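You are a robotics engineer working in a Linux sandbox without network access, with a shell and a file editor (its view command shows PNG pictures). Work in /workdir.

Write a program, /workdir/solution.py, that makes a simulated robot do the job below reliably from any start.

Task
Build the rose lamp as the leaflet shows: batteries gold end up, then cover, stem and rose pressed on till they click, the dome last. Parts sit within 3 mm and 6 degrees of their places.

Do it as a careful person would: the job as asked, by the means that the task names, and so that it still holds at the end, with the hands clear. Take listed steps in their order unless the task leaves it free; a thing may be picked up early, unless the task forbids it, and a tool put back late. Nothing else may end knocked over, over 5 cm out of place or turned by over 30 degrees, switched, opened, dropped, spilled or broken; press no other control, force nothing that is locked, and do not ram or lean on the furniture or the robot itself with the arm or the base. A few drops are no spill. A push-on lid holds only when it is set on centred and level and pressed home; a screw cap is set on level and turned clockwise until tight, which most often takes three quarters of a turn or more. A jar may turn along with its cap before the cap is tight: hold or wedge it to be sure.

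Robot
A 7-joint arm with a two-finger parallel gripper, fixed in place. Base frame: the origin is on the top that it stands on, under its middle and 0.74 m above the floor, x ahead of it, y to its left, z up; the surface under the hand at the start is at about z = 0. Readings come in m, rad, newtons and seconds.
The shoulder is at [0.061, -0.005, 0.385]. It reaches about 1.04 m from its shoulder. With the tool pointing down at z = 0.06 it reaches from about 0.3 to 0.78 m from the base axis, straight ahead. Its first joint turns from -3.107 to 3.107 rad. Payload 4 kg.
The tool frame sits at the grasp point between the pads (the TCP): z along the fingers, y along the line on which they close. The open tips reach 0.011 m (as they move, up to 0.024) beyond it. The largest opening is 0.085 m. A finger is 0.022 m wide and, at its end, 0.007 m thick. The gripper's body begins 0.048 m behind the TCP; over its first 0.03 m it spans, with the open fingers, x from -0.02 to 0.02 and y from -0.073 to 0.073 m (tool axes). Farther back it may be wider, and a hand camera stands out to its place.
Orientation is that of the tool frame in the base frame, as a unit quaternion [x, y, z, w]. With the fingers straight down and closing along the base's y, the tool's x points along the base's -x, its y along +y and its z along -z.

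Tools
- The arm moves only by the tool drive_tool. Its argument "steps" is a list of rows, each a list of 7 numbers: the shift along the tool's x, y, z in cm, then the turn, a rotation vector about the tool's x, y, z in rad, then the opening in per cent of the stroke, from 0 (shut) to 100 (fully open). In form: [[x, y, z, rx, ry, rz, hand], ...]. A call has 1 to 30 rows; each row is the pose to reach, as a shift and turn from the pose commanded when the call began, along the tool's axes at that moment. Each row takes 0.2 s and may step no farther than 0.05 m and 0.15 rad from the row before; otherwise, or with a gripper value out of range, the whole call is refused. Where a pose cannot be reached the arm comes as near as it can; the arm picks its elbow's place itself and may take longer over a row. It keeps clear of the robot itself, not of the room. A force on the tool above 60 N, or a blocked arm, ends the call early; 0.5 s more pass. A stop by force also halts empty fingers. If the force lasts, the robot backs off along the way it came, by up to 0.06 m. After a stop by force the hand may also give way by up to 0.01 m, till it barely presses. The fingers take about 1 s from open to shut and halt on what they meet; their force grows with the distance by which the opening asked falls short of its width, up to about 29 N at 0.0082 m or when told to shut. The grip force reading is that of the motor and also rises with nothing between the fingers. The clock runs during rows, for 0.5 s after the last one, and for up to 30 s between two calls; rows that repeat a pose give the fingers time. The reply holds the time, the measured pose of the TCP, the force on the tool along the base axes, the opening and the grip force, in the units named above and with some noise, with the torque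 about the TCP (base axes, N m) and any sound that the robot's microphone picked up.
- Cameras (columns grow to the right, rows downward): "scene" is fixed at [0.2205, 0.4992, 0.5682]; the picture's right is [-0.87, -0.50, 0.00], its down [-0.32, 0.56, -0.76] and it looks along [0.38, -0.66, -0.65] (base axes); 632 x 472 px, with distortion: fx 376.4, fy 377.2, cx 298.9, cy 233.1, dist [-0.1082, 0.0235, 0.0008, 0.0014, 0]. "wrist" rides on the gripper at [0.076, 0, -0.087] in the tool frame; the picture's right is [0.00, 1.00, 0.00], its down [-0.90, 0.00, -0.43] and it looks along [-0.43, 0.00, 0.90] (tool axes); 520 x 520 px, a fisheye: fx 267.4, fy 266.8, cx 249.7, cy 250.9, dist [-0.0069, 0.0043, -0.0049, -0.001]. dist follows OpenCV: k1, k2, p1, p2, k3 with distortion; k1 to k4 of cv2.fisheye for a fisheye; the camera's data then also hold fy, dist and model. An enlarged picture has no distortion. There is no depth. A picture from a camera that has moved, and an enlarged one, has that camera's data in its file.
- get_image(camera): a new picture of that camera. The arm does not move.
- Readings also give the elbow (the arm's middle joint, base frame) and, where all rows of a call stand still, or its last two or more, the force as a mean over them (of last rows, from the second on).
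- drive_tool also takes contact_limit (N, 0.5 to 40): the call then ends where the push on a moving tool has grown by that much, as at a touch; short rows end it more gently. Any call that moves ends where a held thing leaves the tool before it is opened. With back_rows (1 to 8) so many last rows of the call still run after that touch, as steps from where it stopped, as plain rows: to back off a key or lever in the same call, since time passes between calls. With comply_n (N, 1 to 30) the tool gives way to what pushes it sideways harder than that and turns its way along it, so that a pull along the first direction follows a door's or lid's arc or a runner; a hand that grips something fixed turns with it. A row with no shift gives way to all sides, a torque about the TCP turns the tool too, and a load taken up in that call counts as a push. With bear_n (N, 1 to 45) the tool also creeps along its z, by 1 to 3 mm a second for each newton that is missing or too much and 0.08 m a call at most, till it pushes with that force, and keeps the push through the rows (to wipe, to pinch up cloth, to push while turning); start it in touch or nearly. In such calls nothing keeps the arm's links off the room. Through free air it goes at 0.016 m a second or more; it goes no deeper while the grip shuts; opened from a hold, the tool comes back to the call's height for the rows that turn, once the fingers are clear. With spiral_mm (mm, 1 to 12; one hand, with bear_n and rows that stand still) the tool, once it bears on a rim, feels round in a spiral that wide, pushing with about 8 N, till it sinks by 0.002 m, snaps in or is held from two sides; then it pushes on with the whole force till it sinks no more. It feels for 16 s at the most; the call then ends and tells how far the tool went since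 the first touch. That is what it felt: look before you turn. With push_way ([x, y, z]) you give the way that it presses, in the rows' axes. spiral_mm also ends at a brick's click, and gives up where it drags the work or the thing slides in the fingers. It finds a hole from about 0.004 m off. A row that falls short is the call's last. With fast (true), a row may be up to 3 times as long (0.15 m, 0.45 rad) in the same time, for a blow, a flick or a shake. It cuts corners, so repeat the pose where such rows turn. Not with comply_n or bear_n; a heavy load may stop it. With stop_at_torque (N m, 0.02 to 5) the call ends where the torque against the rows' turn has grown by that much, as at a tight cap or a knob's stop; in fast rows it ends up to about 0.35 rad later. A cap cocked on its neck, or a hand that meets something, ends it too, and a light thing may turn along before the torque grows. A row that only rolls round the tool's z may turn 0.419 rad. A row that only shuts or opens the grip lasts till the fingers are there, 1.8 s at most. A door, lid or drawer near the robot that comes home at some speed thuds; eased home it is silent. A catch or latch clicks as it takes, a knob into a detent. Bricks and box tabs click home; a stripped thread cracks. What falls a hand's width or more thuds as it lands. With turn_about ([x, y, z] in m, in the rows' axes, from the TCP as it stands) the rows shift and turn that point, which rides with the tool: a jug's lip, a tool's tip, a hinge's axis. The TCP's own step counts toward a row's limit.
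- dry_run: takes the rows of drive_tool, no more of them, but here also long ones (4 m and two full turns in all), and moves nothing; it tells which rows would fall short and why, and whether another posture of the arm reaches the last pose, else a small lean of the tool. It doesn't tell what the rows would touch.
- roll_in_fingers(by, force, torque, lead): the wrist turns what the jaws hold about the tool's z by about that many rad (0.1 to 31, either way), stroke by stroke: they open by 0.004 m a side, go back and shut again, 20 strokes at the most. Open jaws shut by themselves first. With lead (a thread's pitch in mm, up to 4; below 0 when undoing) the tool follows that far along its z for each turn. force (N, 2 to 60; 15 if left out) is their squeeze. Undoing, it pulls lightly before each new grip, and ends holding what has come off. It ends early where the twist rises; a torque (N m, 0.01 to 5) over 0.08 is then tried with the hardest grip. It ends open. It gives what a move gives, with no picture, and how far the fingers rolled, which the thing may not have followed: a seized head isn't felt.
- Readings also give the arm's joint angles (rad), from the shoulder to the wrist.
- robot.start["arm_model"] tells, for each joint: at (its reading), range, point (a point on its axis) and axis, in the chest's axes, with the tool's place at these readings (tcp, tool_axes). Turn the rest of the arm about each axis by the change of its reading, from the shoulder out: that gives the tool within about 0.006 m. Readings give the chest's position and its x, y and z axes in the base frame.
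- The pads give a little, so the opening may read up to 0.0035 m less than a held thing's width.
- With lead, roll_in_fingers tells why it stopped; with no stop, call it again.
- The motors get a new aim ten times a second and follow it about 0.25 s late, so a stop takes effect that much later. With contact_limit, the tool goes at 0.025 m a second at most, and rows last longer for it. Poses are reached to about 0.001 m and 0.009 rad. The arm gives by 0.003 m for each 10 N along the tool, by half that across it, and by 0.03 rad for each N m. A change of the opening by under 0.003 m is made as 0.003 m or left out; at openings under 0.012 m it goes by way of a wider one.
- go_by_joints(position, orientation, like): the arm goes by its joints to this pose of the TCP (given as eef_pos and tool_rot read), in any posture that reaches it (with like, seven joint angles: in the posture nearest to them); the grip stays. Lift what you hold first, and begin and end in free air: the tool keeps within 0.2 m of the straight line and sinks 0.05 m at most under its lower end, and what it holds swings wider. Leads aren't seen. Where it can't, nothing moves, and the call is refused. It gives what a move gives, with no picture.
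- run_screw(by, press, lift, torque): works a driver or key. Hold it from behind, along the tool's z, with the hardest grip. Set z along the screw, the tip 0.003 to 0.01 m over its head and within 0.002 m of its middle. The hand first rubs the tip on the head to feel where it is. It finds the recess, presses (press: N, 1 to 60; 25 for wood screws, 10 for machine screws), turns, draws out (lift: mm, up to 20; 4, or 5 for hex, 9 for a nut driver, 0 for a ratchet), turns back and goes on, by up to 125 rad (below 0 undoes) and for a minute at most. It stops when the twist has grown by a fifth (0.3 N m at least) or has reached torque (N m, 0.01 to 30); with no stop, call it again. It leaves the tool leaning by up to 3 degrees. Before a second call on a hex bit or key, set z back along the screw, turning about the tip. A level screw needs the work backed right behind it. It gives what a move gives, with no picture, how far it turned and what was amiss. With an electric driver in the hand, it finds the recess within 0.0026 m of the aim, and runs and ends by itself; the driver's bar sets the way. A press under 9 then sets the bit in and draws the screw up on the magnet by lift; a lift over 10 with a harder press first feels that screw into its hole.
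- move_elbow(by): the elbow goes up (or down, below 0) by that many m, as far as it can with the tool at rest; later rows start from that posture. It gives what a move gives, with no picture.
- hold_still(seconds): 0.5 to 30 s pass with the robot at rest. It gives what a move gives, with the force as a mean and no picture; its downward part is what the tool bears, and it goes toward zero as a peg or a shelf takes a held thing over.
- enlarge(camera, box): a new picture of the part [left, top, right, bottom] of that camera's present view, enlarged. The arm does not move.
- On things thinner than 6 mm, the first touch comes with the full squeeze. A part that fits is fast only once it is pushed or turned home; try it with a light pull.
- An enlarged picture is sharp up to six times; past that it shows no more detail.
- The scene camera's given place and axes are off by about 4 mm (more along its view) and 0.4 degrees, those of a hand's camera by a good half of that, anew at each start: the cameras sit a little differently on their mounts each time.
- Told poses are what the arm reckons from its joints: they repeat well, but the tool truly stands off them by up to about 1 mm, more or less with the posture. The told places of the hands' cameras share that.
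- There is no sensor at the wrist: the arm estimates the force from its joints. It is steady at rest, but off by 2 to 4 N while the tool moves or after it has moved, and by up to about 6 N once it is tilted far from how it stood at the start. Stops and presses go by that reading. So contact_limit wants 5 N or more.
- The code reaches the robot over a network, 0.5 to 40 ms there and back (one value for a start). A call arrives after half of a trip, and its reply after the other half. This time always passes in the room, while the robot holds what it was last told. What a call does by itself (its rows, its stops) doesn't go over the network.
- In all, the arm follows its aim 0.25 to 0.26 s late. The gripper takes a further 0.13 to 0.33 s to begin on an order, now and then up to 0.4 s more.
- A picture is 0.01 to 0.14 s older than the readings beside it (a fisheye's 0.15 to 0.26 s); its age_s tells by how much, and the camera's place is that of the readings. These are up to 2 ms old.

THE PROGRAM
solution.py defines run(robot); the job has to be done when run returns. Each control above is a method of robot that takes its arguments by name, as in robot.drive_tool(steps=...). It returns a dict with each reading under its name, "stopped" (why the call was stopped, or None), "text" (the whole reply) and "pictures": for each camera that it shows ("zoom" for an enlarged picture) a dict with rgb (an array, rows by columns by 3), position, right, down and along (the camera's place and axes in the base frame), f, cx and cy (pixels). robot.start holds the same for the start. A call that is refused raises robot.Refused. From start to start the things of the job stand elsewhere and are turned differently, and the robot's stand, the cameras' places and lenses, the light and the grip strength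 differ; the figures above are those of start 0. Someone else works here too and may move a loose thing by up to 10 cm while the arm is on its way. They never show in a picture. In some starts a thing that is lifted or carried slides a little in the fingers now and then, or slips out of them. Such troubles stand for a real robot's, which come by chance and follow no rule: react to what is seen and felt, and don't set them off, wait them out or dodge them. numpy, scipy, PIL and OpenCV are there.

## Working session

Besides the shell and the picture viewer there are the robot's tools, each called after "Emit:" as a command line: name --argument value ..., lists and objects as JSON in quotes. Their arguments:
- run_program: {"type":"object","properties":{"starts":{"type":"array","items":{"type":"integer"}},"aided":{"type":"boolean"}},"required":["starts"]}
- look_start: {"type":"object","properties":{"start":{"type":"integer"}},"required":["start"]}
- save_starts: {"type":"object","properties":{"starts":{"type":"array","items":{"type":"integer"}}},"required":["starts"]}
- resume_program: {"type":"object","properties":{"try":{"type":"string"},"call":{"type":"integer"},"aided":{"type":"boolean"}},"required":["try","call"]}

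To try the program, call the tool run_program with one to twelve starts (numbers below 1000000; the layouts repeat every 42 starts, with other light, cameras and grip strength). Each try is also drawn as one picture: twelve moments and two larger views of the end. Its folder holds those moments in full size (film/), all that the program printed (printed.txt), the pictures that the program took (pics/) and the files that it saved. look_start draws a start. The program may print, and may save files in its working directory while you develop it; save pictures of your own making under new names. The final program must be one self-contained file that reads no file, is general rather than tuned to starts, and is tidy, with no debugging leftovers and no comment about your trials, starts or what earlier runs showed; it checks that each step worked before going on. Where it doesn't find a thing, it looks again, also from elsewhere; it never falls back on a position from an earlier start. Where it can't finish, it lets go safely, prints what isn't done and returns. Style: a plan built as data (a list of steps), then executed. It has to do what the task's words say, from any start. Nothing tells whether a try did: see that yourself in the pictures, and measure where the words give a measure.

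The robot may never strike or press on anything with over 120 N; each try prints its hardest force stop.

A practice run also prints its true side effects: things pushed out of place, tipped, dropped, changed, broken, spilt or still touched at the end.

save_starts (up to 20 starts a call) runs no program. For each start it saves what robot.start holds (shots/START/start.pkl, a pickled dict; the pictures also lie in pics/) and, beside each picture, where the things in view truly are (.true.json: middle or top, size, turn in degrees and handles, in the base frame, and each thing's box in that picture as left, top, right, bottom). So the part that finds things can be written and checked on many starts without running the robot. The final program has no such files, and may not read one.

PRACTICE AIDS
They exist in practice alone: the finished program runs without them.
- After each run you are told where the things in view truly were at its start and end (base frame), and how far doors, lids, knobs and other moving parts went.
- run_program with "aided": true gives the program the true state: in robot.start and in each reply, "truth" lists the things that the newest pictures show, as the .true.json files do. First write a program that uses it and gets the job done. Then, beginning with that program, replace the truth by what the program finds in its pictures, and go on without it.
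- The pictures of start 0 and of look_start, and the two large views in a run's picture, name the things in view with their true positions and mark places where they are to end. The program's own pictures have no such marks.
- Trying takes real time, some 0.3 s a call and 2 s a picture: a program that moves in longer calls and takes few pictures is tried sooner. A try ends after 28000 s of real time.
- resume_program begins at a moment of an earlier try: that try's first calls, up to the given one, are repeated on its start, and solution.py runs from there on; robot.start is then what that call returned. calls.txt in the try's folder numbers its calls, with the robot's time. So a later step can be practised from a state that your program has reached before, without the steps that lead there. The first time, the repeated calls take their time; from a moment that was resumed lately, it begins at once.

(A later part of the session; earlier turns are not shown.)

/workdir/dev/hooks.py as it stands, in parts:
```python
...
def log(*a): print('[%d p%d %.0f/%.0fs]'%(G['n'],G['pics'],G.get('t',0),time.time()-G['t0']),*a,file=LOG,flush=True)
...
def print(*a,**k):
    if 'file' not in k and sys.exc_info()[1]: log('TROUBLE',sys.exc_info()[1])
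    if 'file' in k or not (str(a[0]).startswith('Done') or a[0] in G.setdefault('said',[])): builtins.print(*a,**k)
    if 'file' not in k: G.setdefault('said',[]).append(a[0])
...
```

View /workdir/runs/033_start130/film.png

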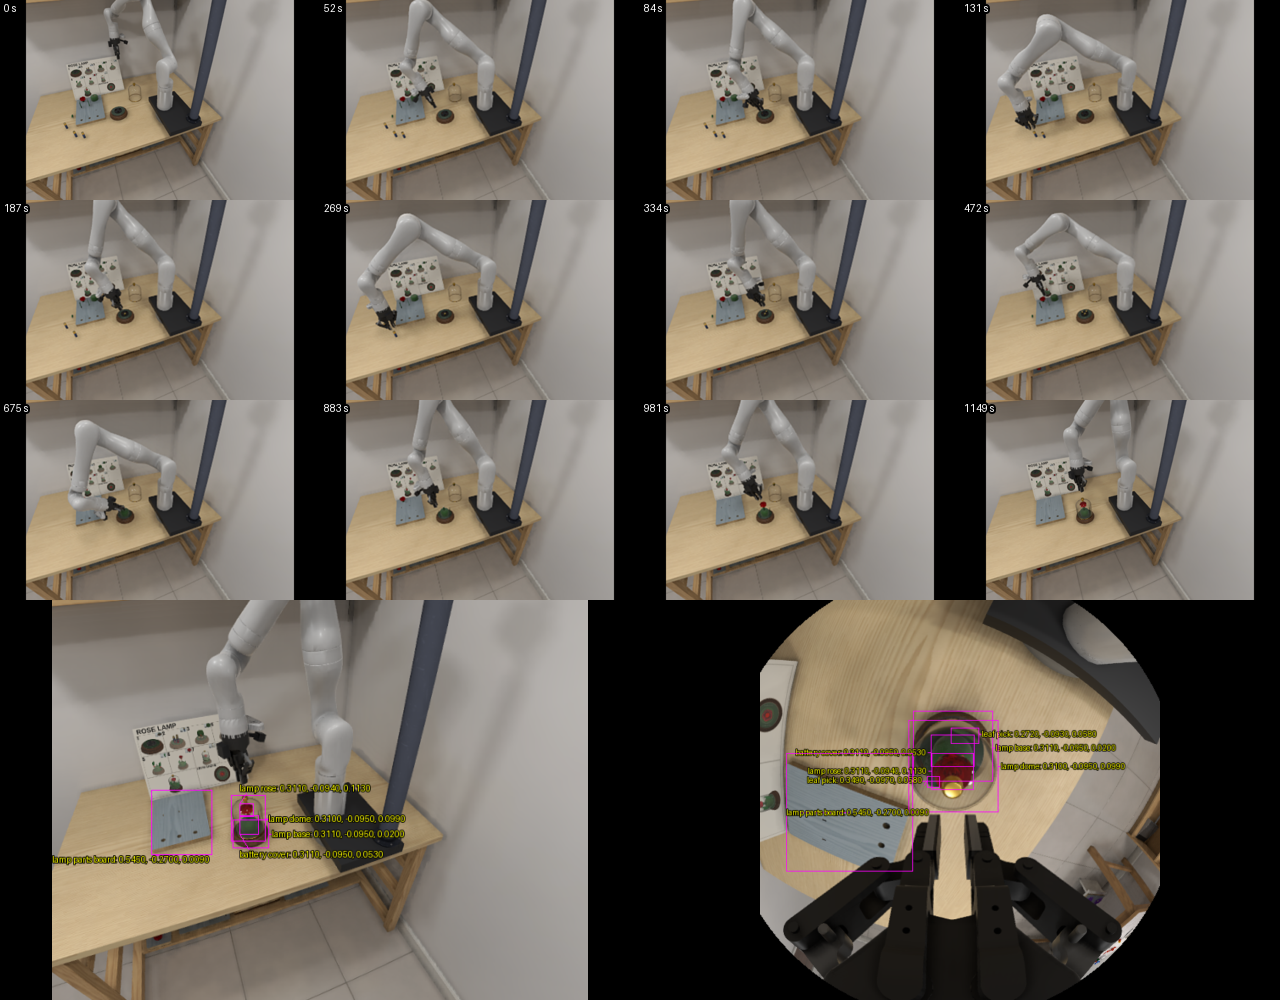

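Emit:
run_program --starts '[132,134,135,136,137,138,139,140,141,142,143,144]' --aided true

```text
start 132: the program ran to its end; ended at 921 s after 590 calls; force stops 0; side effects: none; picture: runs/034_start132/film.png
truly, at the start (base frame, m): lamp base middle [0.383, 0.169, 0.02], turned -13.0 degrees; battery middle [0.505, 0.424, 0.025], turned 17.0 degrees; battery middle [0.653, 0.447, 0.025], turned 87.0 degrees; battery middle [0.812, 0.329, 0.025], turned -24.0 degrees; leaf pick middle [0.705, 0.276, 0.042], turned -135.0 degrees; leaf pick middle [0.662, 0.234, 0.042], turned -135.0 degrees; lamp dome middle [0.43, -0.076, 0.072], turned 127.0 degrees; battery cover middle [0.68, 0.152, 0.037], turned -135.0 degrees; light stem middle [0.581, 0.251, 0.029], turned -135.0 degrees; lamp rose middle [0.672, 0.329, 0.038], turned -148.0 degrees; lamp parts board middle [0.641, 0.255, 0.009], turned -135.0 degrees; rose lamp leaflet middle [0.773, 0.016, 0.133], turned -136.0 degrees
truly, at the end (base frame, m): lamp base middle [0.383, 0.17, 0.02], turned -14.0 degrees; leaf pick middle [0.42, 0.16, 0.058], turned 166.0 degrees; leaf pick middle [0.346, 0.179, 0.058], turned 166.0 degrees; lamp dome middle [0.383, 0.171, 0.099], turned 158.0 degrees; battery cover middle [0.383, 0.17, 0.053], turned -34.0 degrees; light stem middle [0.383, 0.17, 0.082], turned -102.0 degrees; lamp rose middle [0.384, 0.17, 0.113], turned -7.0 degrees; lamp parts board middle [0.641, 0.255, 0.009], turned -135.0 degrees; rose lamp leaflet middle [0.773, 0.016, 0.133], turned -136.0 degrees

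start 134: the program ran to its end; ended at 963 s after 633 calls; force stops 0; side effects: none; picture: runs/034_start134/film.png
truly, at the start (base frame, m): lamp base middle [0.335, 0.173, 0.02], turned 4.0 degrees; battery middle [0.599, 0.414, 0.025], turned 151.0 degrees; battery middle [0.412, 0.43, 0.025], turned -96.0 degrees; battery middle [0.447, 0.352, 0.025], turned 88.0 degrees; leaf pick middle [0.64, 0.286, 0.042], turned -135.0 degrees; leaf pick middle [0.598, 0.244, 0.042], turned -135.0 degrees; lamp dome middle [0.401, -0.036, 0.072], turned -125.0 degrees; battery cover middle [0.615, 0.163, 0.037], turned -135.0 degrees; light stem middle [0.516, 0.262, 0.029], turned -135.0 degrees; lamp rose middle [0.574, 0.467, 0.02], turned -168.0 degrees; lamp parts board middle [0.576, 0.265, 0.009], turned -135.0 degrees
truly, at the end (base frame, m): lamp base middle [0.335, 0.173, 0.02], turned 4.0 degrees; leaf pick middle [0.373, 0.176, 0.058], turned -177.0 degrees; leaf pick middle [0.296, 0.171, 0.058], turned 4.0 degrees; lamp dome middle [0.334, 0.173, 0.099], turned -111.0 degrees; battery cover middle [0.335, 0.173, 0.053], turned -42.0 degrees; light stem middle [0.335, 0.173, 0.082], turned -133.0 degrees; lamp rose middle [0.335, 0.173, 0.114], turned 34.0 degrees; lamp parts board middle [0.576, 0.265, 0.009], turned -135.0 degrees; rose lamp leaflet middle [0.693, 0.007, 0.133], turned -135.0 degrees

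start 135: the program ran to its end; ended at 1193 s after 761 calls; force stops 0; side effects: none; picture: runs/034_start135/film.png
truly, at the start (base frame, m): lamp base middle [0.485, 0.123, 0.02], turned 41.0 degrees; battery middle [0.557, 0.462, 0.025], turned 34.0 degrees; battery middle [0.631, 0.46, 0.025], turned 106.0 degrees; battery middle [0.518, 0.355, 0.025], turned -102.0 degrees; leaf pick middle [0.711, 0.286, 0.042], turned -135.0 degrees; leaf pick middle [0.668, 0.244, 0.042], turned -135.0 degrees; lamp dome middle [0.377, -0.034, 0.072], turned -155.0 degrees; battery cover middle [0.686, 0.162, 0.037], turned -135.0 degrees; light stem middle [0.723, 0.395, 0.006], turned 96.0 degrees; lamp rose middle [0.772, 0.324, 0.02], turned -48.0 degrees; rose lamp leaflet middle [0.763, 0.007, 0.133], turned -135.0 degrees
truly, at the end (base frame, m): lamp base middle [0.485, 0.123, 0.02], turned 41.0 degrees; leaf pick middle [0.514, 0.149, 0.058], turned 41.0 degrees; leaf pick middle [0.456, 0.098, 0.058], turned 42.0 degrees; lamp dome middle [0.486, 0.124, 0.099], turned -135.0 degrees; battery cover middle [0.485, 0.123, 0.053], turned 8.0 degrees; light stem middle [0.485, 0.123, 0.082], turned 167.0 degrees; lamp rose middle [0.485, 0.123, 0.113], turned 174.0 degrees; lamp parts board middle [0.647, 0.265, 0.009], turned -135.0 degrees; rose lamp leaflet middle [0.763, 0.007, 0.133], turned -135.0 degrees
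press the cover on: the cover is no longer where it was
press the stem on: the part slipped out of the fingers

start 136: the program ran to its end; ended at 1008 s after 684 calls; force stops 0; side effects: none; picture: runs/034_start136/film.png
truly, at the start (base frame, m): lamp base middle [0.378, -0.044, 0.02], turned -19.0 degrees; battery middle [0.785, -0.035, 0.025], turned 120.0 degrees; battery middle [0.686, 0.046, 0.025], turned 3.0 degrees; battery middle [0.595, -0.06, 0.029], turned -180.0 degrees; leaf pick middle [0.705, -0.2, 0.042], turned -180.0 degrees; leaf pick middle [0.645, -0.2, 0.042], turned -180.0 degrees; lamp dome middle [0.311, -0.212, 0.072], turned -167.0 degrees; battery cover middle [0.6, -0.27, 0.037], turned -180.0 degrees; light stem middle [0.777, -0.255, 0.006], turned -153.0 degrees; lamp rose middle [0.801, -0.111, 0.02], turned 173.0 degrees; lamp parts board middle [0.645, -0.17, 0.009], turned -180.0 degrees
truly, at the end (base frame, m): lamp base middle [0.378, -0.044, 0.02], turned -19.0 degrees; leaf pick middle [0.342, -0.031, 0.058], turned 161.0 degrees; leaf pick middle [0.415, -0.056, 0.058], turned -19.0 degrees; lamp dome middle [0.379, -0.043, 0.099], turned -146.0 degrees; battery cover middle [0.378, -0.044, 0.053], turned -101.0 degrees; lamp rose middle [0.378, -0.044, 0.113], turned 22.0 degrees; lamp parts board middle [0.645, -0.17, 0.009], turned 180.0 degrees; rose lamp leaflet middle [0.558, -0.427, 0.133], turned 180.0 degrees

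start 137: the program ran to its end; ended at 1024 s after 671 calls; force stops 0; side effects: none; picture: runs/034_start137/film.png
truly, at the start (base frame, m): lamp base middle [0.277, 0.111, 0.02], turned 92.0 degrees; battery middle [0.443, 0.493, 0.025], turned -120.0 degrees; battery middle [0.58, 0.362, 0.025], turned 137.0 degrees; battery middle [0.428, 0.272, 0.029], turned -135.0 degrees; leaf pick middle [0.605, 0.251, 0.042], turned -135.0 degrees; leaf pick middle [0.562, 0.209, 0.042], turned -135.0 degrees; lamp dome middle [0.315, -0.113, 0.072], turned -24.0 degrees; battery cover middle [0.58, 0.127, 0.037], turned -135.0 degrees; light stem middle [0.481, 0.226, 0.029], turned -135.0 degrees; lamp rose middle [0.659, 0.204, 0.038], turned -139.0 degrees; rose lamp leaflet middle [0.657, -0.028, 0.133], turned -135.0 degrees; lamp parts board middle [0.541, 0.23, 0.009], turned -135.0 degrees
truly, at the end (base frame, m): lamp base middle [0.277, 0.111, 0.02], turned 92.0 degrees; leaf pick middle [0.276, 0.149, 0.058], turned -88.0 degrees; leaf pick middle [0.278, 0.073, 0.058], turned -88.0 degrees; lamp dome middle [0.277, 0.111, 0.099], turned 14.0 degrees; battery cover middle [0.277, 0.111, 0.053], turned -171.0 degrees; lamp rose middle [0.277, 0.111, 0.113], turned -42.0 degrees; lamp parts board middle [0.541, 0.23, 0.009], turned -135.0 degrees; rose lamp leaflet middle [0.657, -0.028, 0.133], turned -135.0 degrees

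start 138: the program ran to its end; ended at 1037 s after 669 calls; force stops 0; side effects: none; picture: runs/034_start138/film.png
truly, at the start (base frame, m): lamp base middle [0.44, 0.153, 0.02], turned -51.0 degrees; battery middle [0.698, 0.409, 0.025], turned 100.0 degrees; battery middle [0.493, 0.427, 0.025], turned -116.0 degrees; battery middle [0.534, 0.307, 0.029], turned -135.0 degrees; leaf pick middle [0.711, 0.286, 0.042], turned -135.0 degrees; leaf pick middle [0.668, 0.244, 0.042], turned -135.0 degrees; lamp dome middle [0.424, -0.095, 0.072], turned 170.0 degrees; battery cover middle [0.686, 0.162, 0.037], turned -135.0 degrees; light stem middle [0.791, 0.31, 0.006], turned -46.0 degrees; lamp rose middle [0.677, 0.348, 0.038], turned -131.0 degrees; rose lamp leaflet middle [0.763, 0.007, 0.133], turned -135.0 degrees
truly, at the end (base frame, m): lamp base middle [0.44, 0.153, 0.02], turned -51.0 degrees; leaf pick middle [0.465, 0.123, 0.058], turned 129.0 degrees; leaf pick middle [0.416, 0.183, 0.058], turned 129.0 degrees; lamp dome middle [0.44, 0.153, 0.099], turned -153.0 degrees; battery cover middle [0.44, 0.153, 0.053], turned 121.0 degrees; lamp rose middle [0.441, 0.153, 0.114], turned 7.0 degrees; lamp parts board middle [0.647, 0.266, 0.009], turned -135.0 degrees; rose lamp leaflet middle [0.763, 0.007, 0.133], turned -135.0 degrees

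start 139: the program ran to its end; ended at 1083 s after 693 calls; force stops 0; side effects: none; picture: runs/034_start139/film.png
truly, at the start (base frame, m): lamp base middle [0.338, 0.059, 0.02], turned -156.0 degrees; battery middle [0.669, 0.299, 0.025], turned -135.0 degrees; battery middle [0.459, 0.419, 0.025], turned 14.0 degrees; battery middle [0.499, 0.201, 0.029], turned -135.0 degrees; leaf pick middle [0.675, 0.18, 0.042], turned -135.0 degrees; leaf pick middle [0.633, 0.138, 0.042], turned -135.0 degrees; lamp dome middle [0.356, -0.173, 0.072], turned 156.0 degrees; battery cover middle [0.651, 0.056, 0.037], turned -135.0 degrees; light stem middle [0.628, 0.356, 0.006], turned 62.0 degrees; lamp rose middle [0.702, 0.237, 0.02], turned 144.0 degrees; lamp parts board middle [0.612, 0.159, 0.009], turned -135.0 degrees
truly, at the end (base frame, m): lamp base middle [0.338, 0.059, 0.02], turned -156.0 degrees; leaf pick middle [0.303, 0.044, 0.058], turned 24.0 degrees; leaf pick middle [0.373, 0.074, 0.058], turned -156.0 degrees; lamp dome middle [0.338, 0.059, 0.099], turned -161.0 degrees; battery cover middle [0.338, 0.059, 0.053], turned 150.0 degrees; lamp rose middle [0.338, 0.059, 0.113], turned -75.0 degrees; lamp parts board middle [0.611, 0.159, 0.009], turned -135.0 degrees; rose lamp leaflet middle [0.716, -0.112, 0.133], turned -136.0 degrees

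start 140: the program ran to its end; ended at 918 s after 608 calls; force stops 0; side effects: none; picture: runs/034_start140/film.png
truly, at the start (base frame, m): lamp base middle [0.4, 0.112, 0.02], turned -115.0 degrees; battery middle [0.626, 0.383, 0.025], turned 151.0 degrees; battery middle [0.455, 0.403, 0.025], turned 61.0 degrees; battery middle [0.465, 0.303, 0.025], turned 118.0 degrees; leaf pick middle [0.675, 0.251, 0.042], turned -135.0 degrees; leaf pick middle [0.633, 0.208, 0.042], turned -135.0 degrees; lamp dome middle [0.411, -0.105, 0.072], turned -55.0 degrees; battery cover middle [0.651, 0.127, 0.037], turned -135.0 degrees; light stem middle [0.552, 0.226, 0.029], turned -135.0 degrees; lamp rose middle [0.692, 0.369, 0.02], turned -114.0 degrees; lamp parts board middle [0.612, 0.23, 0.009], turned -135.0 degrees; rose lamp leaflet middle [0.728, -0.028, 0.133], turned -135.0 degrees
truly, at the end (base frame, m): lamp base middle [0.4, 0.112, 0.02], turned -115.0 degrees; leaf pick middle [0.416, 0.148, 0.058], turned 65.0 degrees; leaf pick middle [0.384, 0.078, 0.058], turned -114.0 degrees; lamp dome middle [0.4, 0.114, 0.099], turned -22.0 degrees; battery cover middle [0.4, 0.112, 0.053], turned 163.0 degrees; light stem middle [0.4, 0.113, 0.082], turned -147.0 degrees; lamp rose middle [0.4, 0.113, 0.113], turned 108.0 degrees; lamp parts board middle [0.611, 0.229, 0.009], turned -135.0 degrees; rose lamp leaflet middle [0.728, -0.028, 0.133], turned -135.0 degrees

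start 141: the program ran to its end; ended at 1095 s after 696 calls; force stops 0; side effects: none; picture: runs/034_start141/film.png
truly, at the start (base frame, m): lamp base middle [0.409, 0.171, 0.02], turned -146.0 degrees; battery middle [0.468, 0.548, 0.025], turned 163.0 degrees; battery middle [0.478, 0.459, 0.025], turned -164.0 degrees; battery middle [0.705, 0.42, 0.025], turned -168.0 degrees; leaf pick middle [0.675, 0.322, 0.042], turned -135.0 degrees; leaf pick middle [0.633, 0.279, 0.042], turned -135.0 degrees; lamp dome middle [0.399, -0.03, 0.072], turned 131.0 degrees; battery cover middle [0.651, 0.198, 0.037], turned -135.0 degrees; light stem middle [0.732, 0.363, 0.006], turned -75.0 degrees; lamp rose middle [0.518, 0.392, 0.038], turned -47.0 degrees
truly, at the end (base frame, m): lamp base middle [0.443, 0.101, 0.02], turned -147.0 degrees; leaf pick middle [0.41, 0.081, 0.058], turned 34.0 degrees; leaf pick middle [0.475, 0.122, 0.058], turned 33.0 degrees; lamp dome middle [0.442, 0.101, 0.099], turned 122.0 degrees; battery cover middle [0.443, 0.101, 0.053], turned 145.0 degrees; light stem middle [0.443, 0.101, 0.082], turned 52.0 degrees; lamp rose middle [0.443, 0.101, 0.114], turned -147.0 degrees; rose lamp leaflet middle [0.742, 0.059, 0.133], turned -135.0 degrees; lamp parts board middle [0.612, 0.3, 0.009], turned -135.0 degrees

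start 142: the program ran to its end; ended at 921 s after 601 calls; force stops 0; side effects: none; picture: runs/034_start142/film.png
truly, at the start (base frame, m): lamp base middle [0.424, 0.159, 0.02], turned -44.0 degrees; battery middle [0.542, 0.515, 0.025], turned 81.0 degrees; battery middle [0.594, 0.502, 0.025], turned 129.0 degrees; battery middle [0.667, 0.428, 0.025], turned -18.0 degrees; leaf pick middle [0.64, 0.357, 0.042], turned -135.0 degrees; leaf pick middle [0.598, 0.315, 0.042], turned -135.0 degrees; lamp dome middle [0.319, 0.033, 0.072], turned 40.0 degrees; battery cover middle [0.615, 0.233, 0.037], turned -135.0 degrees; light stem middle [0.516, 0.332, 0.029], turned -135.0 degrees; lamp rose middle [0.722, 0.389, 0.02], turned 0.0 degrees; lamp parts board middle [0.576, 0.336, 0.009], turned -135.0 degrees
truly, at the end (base frame, m): lamp base middle [0.424, 0.159, 0.02], turned -44.0 degrees; leaf pick middle [0.452, 0.132, 0.058], turned 135.0 degrees; leaf pick middle [0.396, 0.185, 0.058], turned 136.0 degrees; lamp dome middle [0.424, 0.159, 0.099], turned 64.0 degrees; battery cover middle [0.424, 0.159, 0.053], turned 164.0 degrees; light stem middle [0.424, 0.159, 0.082], turned -139.0 degrees; lamp rose middle [0.424, 0.158, 0.113], turned -163.0 degrees; rose lamp leaflet middle [0.705, 0.092, 0.133], turned -134.0 degrees; lamp parts board middle [0.576, 0.336, 0.009], turned -135.0 degrees

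start 143: the program ran to its end; ended at 1056 s after 691 calls; force stops 0; side effects: none; picture: runs/034_start143/film.png
truly, at the start (base frame, m): lamp base middle [0.237, 0.337, 0.02], turned 71.0 degrees; battery middle [-0.075, 0.579, 0.025], turned 114.0 degrees; battery middle [0.066, 0.558, 0.025], turned 118.0 degrees; battery middle [0.337, 0.687, 0.025], turned 158.0 degrees; leaf pick middle [0.25, 0.605, 0.042], turned -90.0 degrees; leaf pick middle [0.25, 0.545, 0.042], turned -90.0 degrees; lamp dome middle [0.263, 0.129, 0.072], turned -120.0 degrees; battery cover middle [0.32, 0.5, 0.037], turned -90.0 degrees; light stem middle [0.293, 0.683, 0.006], turned 84.0 degrees; lamp rose middle [0.201, 0.663, 0.02], turned -107.0 degrees; rose lamp leaflet middle [0.484, 0.46, 0.133], turned -89.0 degrees
truly, at the end (base frame, m): lamp base middle [0.236, 0.336, 0.02], turned 70.0 degrees; leaf pick middle [0.249, 0.372, 0.058], turned -110.0 degrees; leaf pick middle [0.223, 0.3, 0.058], turned -110.0 degrees; lamp dome middle [0.235, 0.336, 0.099], turned -120.0 degrees; battery cover middle [0.236, 0.336, 0.053], turned -67.0 degrees; lamp rose middle [0.236, 0.336, 0.113], turned -106.0 degrees; rose lamp leaflet middle [0.484, 0.46, 0.133], turned -89.0 degrees; lamp parts board middle [0.22, 0.545, 0.009], turned -90.0 degrees

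start 144: the program ran to its end; ended at 971 s after 629 calls; force stops 0; side effects: none; picture: runs/034_start144/film.png
truly, at the start (base frame, m): lamp base middle [0.257, 0.37, 0.02], turned 93.0 degrees; battery middle [0.19, 0.724, 0.025], turned -91.0 degrees; battery middle [0.071, 0.632, 0.025], turned 113.0 degrees; battery middle [0.21, 0.545, 0.029], turned -90.0 degrees; leaf pick middle [0.35, 0.655, 0.042], turned -90.0 degrees; leaf pick middle [0.35, 0.595, 0.042], turned -90.0 degrees; lamp dome middle [0.324, 0.176, 0.072], turned -160.0 degrees; battery cover middle [0.42, 0.55, 0.037], turned -90.0 degrees; light stem middle [0.28, 0.55, 0.029], turned -90.0 degrees; lamp rose middle [0.324, 0.734, 0.02], turned -3.0 degrees; lamp parts board middle [0.32, 0.595, 0.009], turned -90.0 degrees
truly, at the end (base frame, m): lamp base middle [0.257, 0.37, 0.02], turned 93.0 degrees; leaf pick middle [0.254, 0.409, 0.058], turned 93.0 degrees; leaf pick middle [0.259, 0.332, 0.058], turned 93.0 degrees; lamp dome middle [0.256, 0.369, 0.099], turned -118.0 degrees; battery cover middle [0.257, 0.37, 0.053], turned 169.0 degrees; lamp rose middle [0.257, 0.37, 0.113], turned 172.0 degrees; lamp parts board middle [0.32, 0.595, 0.009], turned -90.0 degrees; rose lamp leaflet middle [0.584, 0.526, 0.133], turned -90.0 degrees
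```

```bash
cd /workdir; python3 dev/ok.py 034; grep -H TROUBLE runs/034_*/log.txt; grep -H "measure base" runs/03[34]_*/log.txt | awk '{print $1,$9,$10}' | sort -k3 -n | head -5; cat dev/ok.py; cat > tmp/dome.py <<'E'
import glob,re,numpy as np
rows=[]
for d in sorted(glob.glob('/workdir/runs/03[0-9]_*')):
    L=open(d+'/log.txt').read().split('STEP set the dome')
    if len(L)<2: continue
    s=[l for l in L[1].split('\n') if 'seated' in l]
    b=[l for l in L[1].split('\n') if '   base share' in l]
    print(d.split('/')[-1], s[-1].split(']',1)[1] if s else '', b[-1].split('err')[1] if b else '')
E
python3 tmp/dome.py
```

```text
034_start132 0 0 0 0* 1* 0 0 1* 0 | 0 put, 0 drag, 2 spiral 590 p137 921/874s | 0 troubles
034_start134 0 0 0 0* 0* 0 0 0* 0 | 0 put, 0 drag, 2 spiral 633 p146 963/844s | 0 troubles
034_start135 0 0 0 0* 1* 0 0 0* 0 | 1 put, 0 drag, 0 spiral 761 p175 1194/993s | 2 troubles
034_start136 0 0 0 0* 2* 0 0 1* 0 | 0 put, 0 drag, 0 spiral 684 p146 1008/850s | 0 troubles
034_start137 0 0 0 0* 0* 0 0 1* 0 | 0 put, 0 drag, 0 spiral 671 p148 1024/916s | 0 troubles
034_start138 0 0 0 0* 1* 0 0 0* 0 | 1 put, 0 drag, 1 spiral 669 p152 1037/892s | 0 troubles
034_start139 0 0 0 0* 0* 0 0 1* 0 | 1 put, 0 drag, 0 spiral 693 p157 1083/954s | 0 troubles
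034_start140 0 0 0 0* 0* 0 0 1* 0 | 0 put, 0 drag, 0 spiral 608 p137 918/804s | 0 troubles
034_start141 0 0 0 0* 0* 0 0 3* 0 | 1 put, 0 drag, 1 spiral 696 p149 1095/957s | 0 troubles
034_start142 0 0 0 0* 0* 0 0 0* 0 | 0 put, 0 drag, 1 spiral 601 p131 921/793s | 0 troubles
034_start143 0 0 0 0* 1* 0 0 0* 0 | 1 put, 0 drag, 1 spiral 691 p153 1056/894s | 0 troubles
034_start144 0 0 0 0* 1* 0 0 0* 0 | 0 put, 0 drag, 1 spiral 629 p147 971/864s | 0 troubles
runs/034_start135/log.txt:[264 p61 428/458s] TROUBLE the cover is no longer where it was
runs/034_start135/log.txt:[452 p103 733/729s] TROUBLE the part slipped out of the fingers
runs/034_start139/log.txt:[44 share 0.76
runs/033_start126/log.txt:[43 share 0.78
runs/033_start131/log.txt:[50 share 0.78
runs/033_start128/log.txt:[48 share 0.79
runs/033_start127/log.txt:[49 share 0.80
# strict check from the log: three snaps, true tilts of the seated parts
import re,glob,sys
for f in sorted(glob.glob(f'/workdir/runs/{sys.argv[1]}*/log.txt')):
    L=open(f).read(); out=[]
    for part in L.split(' STEP ')[1:]:
        m=re.findall(r'seated (\S+) (\S+) (\S+) shares[^\n]*tilt \d+/(\d+)',part)
        out.append((m[-1][3] if m else '?')+'*'*len(re.findall('snap',part)))
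    tr=[x[:44] for x in re.findall(r'TROUBLE (.*)',L)]
    print(f.split('/')[-2],' '.join(out),'| %d put, %d drag, %d spiral'%(L.count('put down'),L.count('dragged'),L.count('spiral')),L.strip().split('\n')[-1].split(']')[0][1:],'|',len(tr),'troubles')
030_start85    seated 1.1 -1.0 1.1 shares 0.61 0.63 err[-1.2 -1.6 -1.5] tilt 1/0 yaw -22/86.0 [0.1 0.3 0. ] tilt 0/0 yaw -22/-21.0
030_start86    seated 1.7 -0.9 0.4 shares 0.46 0.47 err[-0.4  0.5 -1.4] tilt 0/0 yaw 148/-76.0 [-0.4  0.7  0. ] tilt 0/0 yaw 148/147.0
030_start87    seated 0.9 -0.4 0.2 shares 0.51 0.40 err[-0.  -0.3 -0.9] tilt 0/0 yaw -142/-133.0 [-0.2  0.4  0. ] tilt 0/0 yaw -142/-141.0
030_start88    seated 1.6 -0.7 0.9 shares 0.51 0.42 err[ 0.7 -0.6 -1.1] tilt 1/0 yaw -1/-103.0 [0.6 0.3 0. ] tilt 0/0 yaw -1/-1.0
030_start89    seated 1.0 -0.1 0.9 shares 0.46 0.44 err[-0.2  0.1 -0.6] tilt 1/0 yaw 48/-158.0 [1.3 0.5 0. ] tilt 0/0 yaw 48/47.0
030_start90    seated 0.9 -0.9 0.3 shares 0.53 0.53 err[ 1.1  0.4 -1.4] tilt 0/0 yaw -14/170.0 [0.6 0.  0. ] tilt 0/0 yaw -14/-13.0
030_start91    seated 0.3 -1.2 0.5 shares 0.64 0.61 err[ 0.9 -0.5 -1.7] tilt 1/0 yaw 171/114.0 [ 0.2 -0.8  0. ] tilt 0/0 yaw 171/172.0
030_start92    seated 0.4 -0.9 1.0 shares 0.53 0.53 err[-0.   0.1 -1.4] tilt 1/0 yaw 4/-92.0 [-0.   1.8  0. ] tilt 0/0 yaw 4/4.0
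030_start93    seated 0.6 -0.5 0.3 shares 0.60 0.61 err[ 1.2  0.4 -1. ] tilt 0/0 yaw 40/-139.0 [0.9 0.7 0. ] tilt 0/0 yaw 40/41.0
030_start94    seated 0.9 -0.3 0.2 shares 0.60 0.61 err[ 0.8 -0.2 -0.7] tilt 0/0 yaw -20/-132.0 [0.2 0.5 0. ] tilt 0/0 yaw -20/-19.0
030_start95    seated 1.5 0.3 0.9 shares 0.59 0.59 err[-0.6  0.9 -0.2] tilt 1/0 yaw 92/-31.0 [-0.5  0.1  0. ] tilt 0/0 yaw 92/92.0
030_start96    seated 0.5 -1.0 0.3 shares 0.67 0.67 err[ 0.6 -0.1 -1.4] tilt 0/0 yaw -52/-153.0 [0.6 0.6 0. ] tilt 0/0 yaw -52/-51.0
031_start88    seated 0.8 -0.3 1.1 shares 0.57 0.54 err[-0.2  1.4 -0.8] tilt 1/0 yaw -6/-130.0 [1.2 0.1 0. ] tilt 0/0 yaw -6/-5.0
031_start91    seated 0.5 -0.8 0.3 shares 0.63 0.61 err[-0.1 -0.5 -1.3] tilt 0/0 yaw 172/113.0 [-0.9 -0.2  0. ] tilt 0/0 yaw 172/172.0
031_start92    seated 0.4 -0.7 1.2 shares 0.62 0.61 err[-0.5 -0.7 -1.2] tilt 1/0 yaw 4/-104.0 [0.3 1.5 0. ] tilt 0/0 yaw 4/4.0
031_start93    seated 1.0 -0.5 1.0 shares 0.61 0.54 err[ 0.3  0.7 -1. ] tilt 1/0 yaw 41/-129.0 [ 1.1 -0.4  0. ] tilt 0/0 yaw 42/41.0
031_start94    seated 2.0 -0.5 1.0 shares 0.53 0.49 err[-0. -1. -1.] tilt 1/0 yaw -20/-130.0 [0.2 0.6 0. ] tilt 0/0 yaw -20/-19.0
031_start96    seated 0.8 -0.3 1.1 shares 0.59 0.59 err[ 1.  -0.8 -0.8] tilt 1/0 yaw -54/-166.0 [ 0.1 -0.   0. ] tilt 0/0 yaw -54/-53.0
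032_start100    seated 0.7 -0.4 1.4 shares 0.53 0.60 err[ 1.8 -1.  -0.9] tilt 1/0 yaw -43/62.0 [1.1 0.1 0. ] tilt 0/0 yaw -43/-44.0
032_start129    seated 0.8 -0.7 0.4 shares 0.50 0.51 err[ 0.   1.  -1.1] tilt 0/0 yaw -142/-123.0 [0.9 1.3 0. ] tilt 0/0 yaw -142/-140.0
032_start133    seated 0.4 -0.4 1.1 shares 0.56 0.56 err[-0.1  0.3 -0.8] tilt 1/0 yaw 174/123.0 [0.6 1.4 0. ] tilt 0/0 yaw 174/172.0
032_start97    seated 0.6 -0.5 1.1 shares 0.57 0.57 err[ 0.8 -0.6 -1. ] tilt 1/0 yaw -157/-161.0 [-0.6 -0.1  0. ] tilt 0/0 yaw -157/-156.0
032_start99    seated 1.1 -0.3 0.3 shares 0.56 0.55 err[-0.4  1.4 -0.8] tilt 0/0 yaw -145/160.0 [0.  1.4 0. ] tilt 0/0 yaw -145/-145.0
033_start102    seated 0.3 -0.6 0.0 shares 0.64 0.64 err[ 0.9 -0.2 -1. ] tilt 0/0 yaw 93/-135.0 [-0.2 -0.4  0. ] tilt 0/0 yaw 93/93.0
033_start107    seated 0.2 -1.2 0.0 shares 0.69 0.68 err[-1.4  1.1 -1.7] tilt 0/0 yaw 39/11.0 [-1.3  0.7  0. ] tilt 0/0 yaw 39/40.0
033_start108    seated 1.2 -0.9 0.3 shares 0.59 0.58 err[ 0.7  0.3 -1.4] tilt 0/0 yaw -127/-131.0 [0.9 0.5 0. ] tilt 0/0 yaw -127/-127.0
033_start110    seated 1.1 -0.4 0.2 shares 0.62 0.64 err[-0.6  0.9 -0.9] tilt 0/0 yaw -11/-125.0 [-1.5  1.3  0. ] tilt 0/0 yaw -11/-12.0
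033_start112    seated 0.7 -0.7 0.2 shares 0.63 0.52 err[-0.3  0.3 -1.2] tilt 0/0 yaw -4/-71.0 [-0.6  0.5  0. ] tilt 0/0 yaw -4/-3.0
033_start113    seated 0.5 -0.3 0.6 shares 0.51 0.52 err[-0.1  0.4 -0.8] tilt 1/0 yaw -3/22.0 [-1.6 -0.2  0. ] tilt 0/0 yaw -3/-2.0
033_start126    seated 1.8 -0.2 1.2 shares 0.51 0.44 err[ 0.8  0.5 -0.7] tilt 1/0 yaw 150/99.0 [0.2 0.8 0. ] tilt 0/0 yaw 150/150.0
033_start127    seated 0.9 -0.9 1.1 shares 0.48 0.48 err[-1.2  0.3 -1.4] tilt 1/0 yaw -22/94.0 [0.3 0.9 0. ] tilt 0/0 yaw -22/-21.0
033_start128    seated 1.5 -0.3 1.0 shares 0.68 0.65 err[ 2.3  0.4 -0.8] tilt 1/0 yaw 149/-70.0 [1.2 0.6 0. ] tilt 0/0 yaw 149/148.0
033_start130    seated 0.9 -0.2 0.6 shares 0.51 0.53 err[-0.6 -0.7 -0.7] tilt 1/0 yaw -3/-123.0 [-0.6  0.4  0. ] tilt 0/0 yaw -3/-3.0
033_start131    seated 1.0 -1.2 0.4 shares 0.65 0.61 err[-0.3  0.1 -1.7] tilt 0/0 yaw 49/-137.0 [-0.3  1.4  0. ] tilt 0/0 yaw 49/48.0
033_start98    seated 0.7 -1.0 0.3 shares 0.65 0.54 err[ 0.2 -0.2 -1.5] tilt 0/0 yaw -117/-25.0 [-0.6  0.3  0. ] tilt 0/0 yaw -116/-115.0
034_start132    seated 0.3 -0.5 0.9 shares 0.64 0.65 err[ 0.5 -1.8 -1. ] tilt 1/0 yaw -14/158.0 [ 0.3 -0.2  0. ] tilt 0/0 yaw -14/-14.0
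034_start134    seated 1.5 -0.9 0.7 shares 0.46 0.46 err[ 0.1 -0.1 -1.4] tilt 1/0 yaw 4/-111.0 [-0.4  1.   0. ] tilt 0/0 yaw 4/4.0
034_start135    seated 1.5 -0.6 0.4 shares 0.60 0.51 err[ 0.8 -0.3 -1.1] tilt 0/0 yaw 41/-135.0 [0.8 0.3 0. ] tilt 0/0 yaw 41/41.0
034_start136    seated 0.5 -1.0 0.9 shares 0.53 0.53 err[-0.7 -0.1 -1.5] tilt 1/0 yaw -21/-146.0 [0.4 1.4 0. ] tilt 0/0 yaw -20/-19.0
034_start137    seated 1.6 0.0 0.7 shares 0.56 0.56 err[-0.3 -0.5 -0.5] tilt 1/0 yaw 91/14.0 [-0.3 -0.3  0. ] tilt 0/0 yaw 91/92.0
034_start138    seated 1.2 -0.4 0.6 shares 0.65 0.51 err[ 1.   0.3 -0.9] tilt 1/0 yaw -52/-153.0 [0.9 0.9 0. ] tilt 0/0 yaw -52/-51.0
034_start139    seated 0.9 -0.1 0.2 shares 0.55 0.54 err[-0.  -0.  -0.6] tilt 0/0 yaw -157/-161.0 [-0.6 -0.2  0. ] tilt 0/0 yaw -157/-156.0
034_start140    seated 1.3 -0.6 0.2 shares 0.67 0.57 err[-1.5 -0.9 -1.1] tilt 0/0 yaw -114/-22.0 [-1.6  0.4  0. ] tilt 0/0 yaw -114/-115.0
034_start141    seated 1.2 -0.8 0.8 shares 0.61 0.55 err[ 0.5  1.  -1.3] tilt 1/0 yaw -146/122.0 [-1.3  0.9  0. ] tilt 0/0 yaw -146/-147.0
034_start142    seated 0.6 -0.8 0.3 shares 0.60 0.55 err[-0.4 -1.2 -1.3] tilt 0/0 yaw -45/64.0 [-0.2 -0.7  0. ] tilt 0/0 yaw -45/-44.0
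034_start143    seated 0.6 -0.4 0.3 shares 0.63 0.62 err[ 0.2  1.7 -0.9] tilt 0/0 yaw 69/-120.0 [-0.5  1.2  0. ] tilt 0/0 yaw 69/70.0
034_start144    seated 0.6 -0.9 0.4 shares 0.63 0.63 err[-0.4  0.7 -1.4] tilt 0/0 yaw 93/-118.0 [-1.7  0.8  0. ] tilt 0/0 yaw 92/93.0
```

```bash
cd /workdir; cat dev/drop.py; for f in runs/*/log.txt; do awk -v f=$f '/ STEP /{step=$0; sub(/.* STEP /,"",step)} /left the tool/{l=$0; sub(/.*drive_tool/,"",l); print f, "|", step, "|", l}' $f; done | cut -c1-200 | awk -F'|' '{print}' | grep -v "^runs/00" | tail -90
```

```text
# ---- test: drop things on purpose, somewhere on the way
CHANCE={'leaf':0.6,'cover':0.6,'battery':0.25,'rose':0.6,'stem':0.4,'dome':0.3}
_deliver=Builder.deliver
def deliver(s,step):
    th=s.room.held
    if 'rng' not in G: G['rng']=np.random.default_rng(int(1e7*abs(s.room.board.p[0]))%100000); G['seen']=set()
    if id(step) not in G['seen']:
        G['seen'].add(id(step))
        if G['rng'].random()<CHANCE[th.name]:
            m=Planner(s.room,th,slack=0.002).next_move(s.seat(step)); path=m and s.room.route(s.arm.pose,m.stance.tool.raised(step.gates[0]+0.02),s.arm.opening)
            f=G['rng'].random()**2*(0.15 if th.name=='dome' else 0.8)
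            if path: s.arm.follow(path[:int(f*len(path))])
            s.arm.grip(s.arm.opening+0.016); s.arm.follow([s.arm.pose]*3); s.arm.grip(0.0); log('DROPPED',th.name,'at',1000*s.arm.pose.p); raise Trouble('dropped')
    return _deliver(s,step)
Builder.deliver=deliver
runs/013_start3/log.txt | stand battery 1 in its well, gold end up |  {} p [480.7 441.3 103.4] F [-0.5, 0.9, 0.2] op 0.0  the held thing left the tool 
runs/013_start3/log.txt | stand battery 1 in its well, gold end up | [84 p20 136/117s] TROUBLE the arm was stopped: stopped in row 9: the held thing left the tool; the commanded pose is now the measur
runs/016_start16/log.txt | set the dome over it all |  {} p [321.9  32.7 191.5] F [0.6, 1.2, -2.8] op 0.0  the held thing left the tool 
runs/016_start5/log.txt | push leaf 2 into its slot |  {} p [ 704.8 -294.3  118.9] F [-0.3, 0.6, -0.5] op 0.0  the held thing left the tool 
runs/020_start25/log.txt | press the stem on |  {} p [743.4 221.8 130.5] F [1.8, 1.5, -1.2] op 0.0  the held thing left the tool thud
runs/020_start26/log.txt | push leaf 1 into its slot |  {} p [704.6 223.4 118.7] F [-1.2, 0.8, -1.1] op 0.0  the held thing left the tool 
runs/020_start26/log.txt | push leaf 2 into its slot |  {} p [669.5 176.  120.2] F [0.1, 0.8, -1.7] op 0.0  the held thing left the tool 
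runs/023_start58/log.txt | push leaf 2 into its slot |  {} p [248.5 520.   26.5] F [-0.4, 1.0, -1.6] op 0.0  the held thing left the tool 
runs/023_start58/log.txt | push leaf 2 into its slot |  {} p [308.  464.5  26.3] F [1.4, -0.2, -0.3] op 0.0  the held thing left the tool 
runs/023_start58/log.txt | push leaf 2 into its slot |  {} p [308.  464.5  46.6] F [0.3, -0.2, -3.1] op 0.0  the held thing left the tool 
runs/024_start53/log.txt | push leaf 2 into its slot |  {} p [607.7 247.9 124.3] F [0.7, 1.3, 2.4] op 0.0  the held thing left the tool 
runs/025_start53/log.txt | push leaf 1 into its slot |  {} p [371.4 416.3  97.8] F [-1.7, -0.1, 3.1] op 0.0  the held thing left the tool 
runs/025_start53/log.txt | push leaf 2 into its slot |  {} p [608.1 247.8 124.1] F [-1.2, 1.5, 3.0] op 0.0  the held thing left the tool 
runs/025_start60/log.txt | push leaf 2 into its slot |  {} p [551.3 221.6  62.2] F [1.8, -1.2, -0.1] op 0.0  the held thing left the tool 
runs/025_start60/log.txt | push leaf 2 into its slot |  {} p [544.9 220.3  26.7] F [0.3, -0.5, 0.9] op 0.0  the held thing left the tool 
runs/025_start60/log.txt | push leaf 2 into its slot |  {} p [544.7 220.6  42.3] F [1.4, -0.4, -1.5] op 0.0  the held thing left the tool 
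runs/025_start60/log.txt | push leaf 2 into its slot |  {} p [286.3 305.9 198.3] F [-0.4, -1.1, -0.8] op 28.1  the held thing left the tool thud
runs/030_start89/log.txt | push leaf 1 into its slot |  {} p [ 646.1 -295.3  124.3] F [-0.6, 1.4, -0.9] op 0.0  the held thing left the tool 
runs/031_start94/log.txt | press the stem on |  {} p [573.3  70.   84.5] F [0.0, -0.9, -1.1] op 0.0  the held thing left the tool 
runs/031_start94/log.txt | press the stem on |  {} p [580.2  95.5  42.6] F [0.1, 0.2, 2.2] op 0.0  the held thing left the tool 
runs/032_start133/log.txt | push leaf 2 into its slot |  {} p [344.4 547.  124. ] F [-0.2, 0.8, -1.6] op 0.0  the held thing left the tool 
runs/032_start98/log.txt | put battery 3 in, gold end up |  {'bear_n': 7, 'spiral_mm': 4} p [382.8 101.8 114.5] F [0.6, -0.4, 1.8] op 0.0  the held thing left the tool 
runs/033_start130/log.txt | set the dome over it all |  {} p [ 181.8 -288.3  191.8] F [0.8, -0.1, 0.4] op 0.0  the held thing left the tool 
runs/034_start135/log.txt | press the stem on |  {} p [462.  389.9  83. ] F [1.0, 0.8, -1.3] op 0.0  the held thing left the tool 
```

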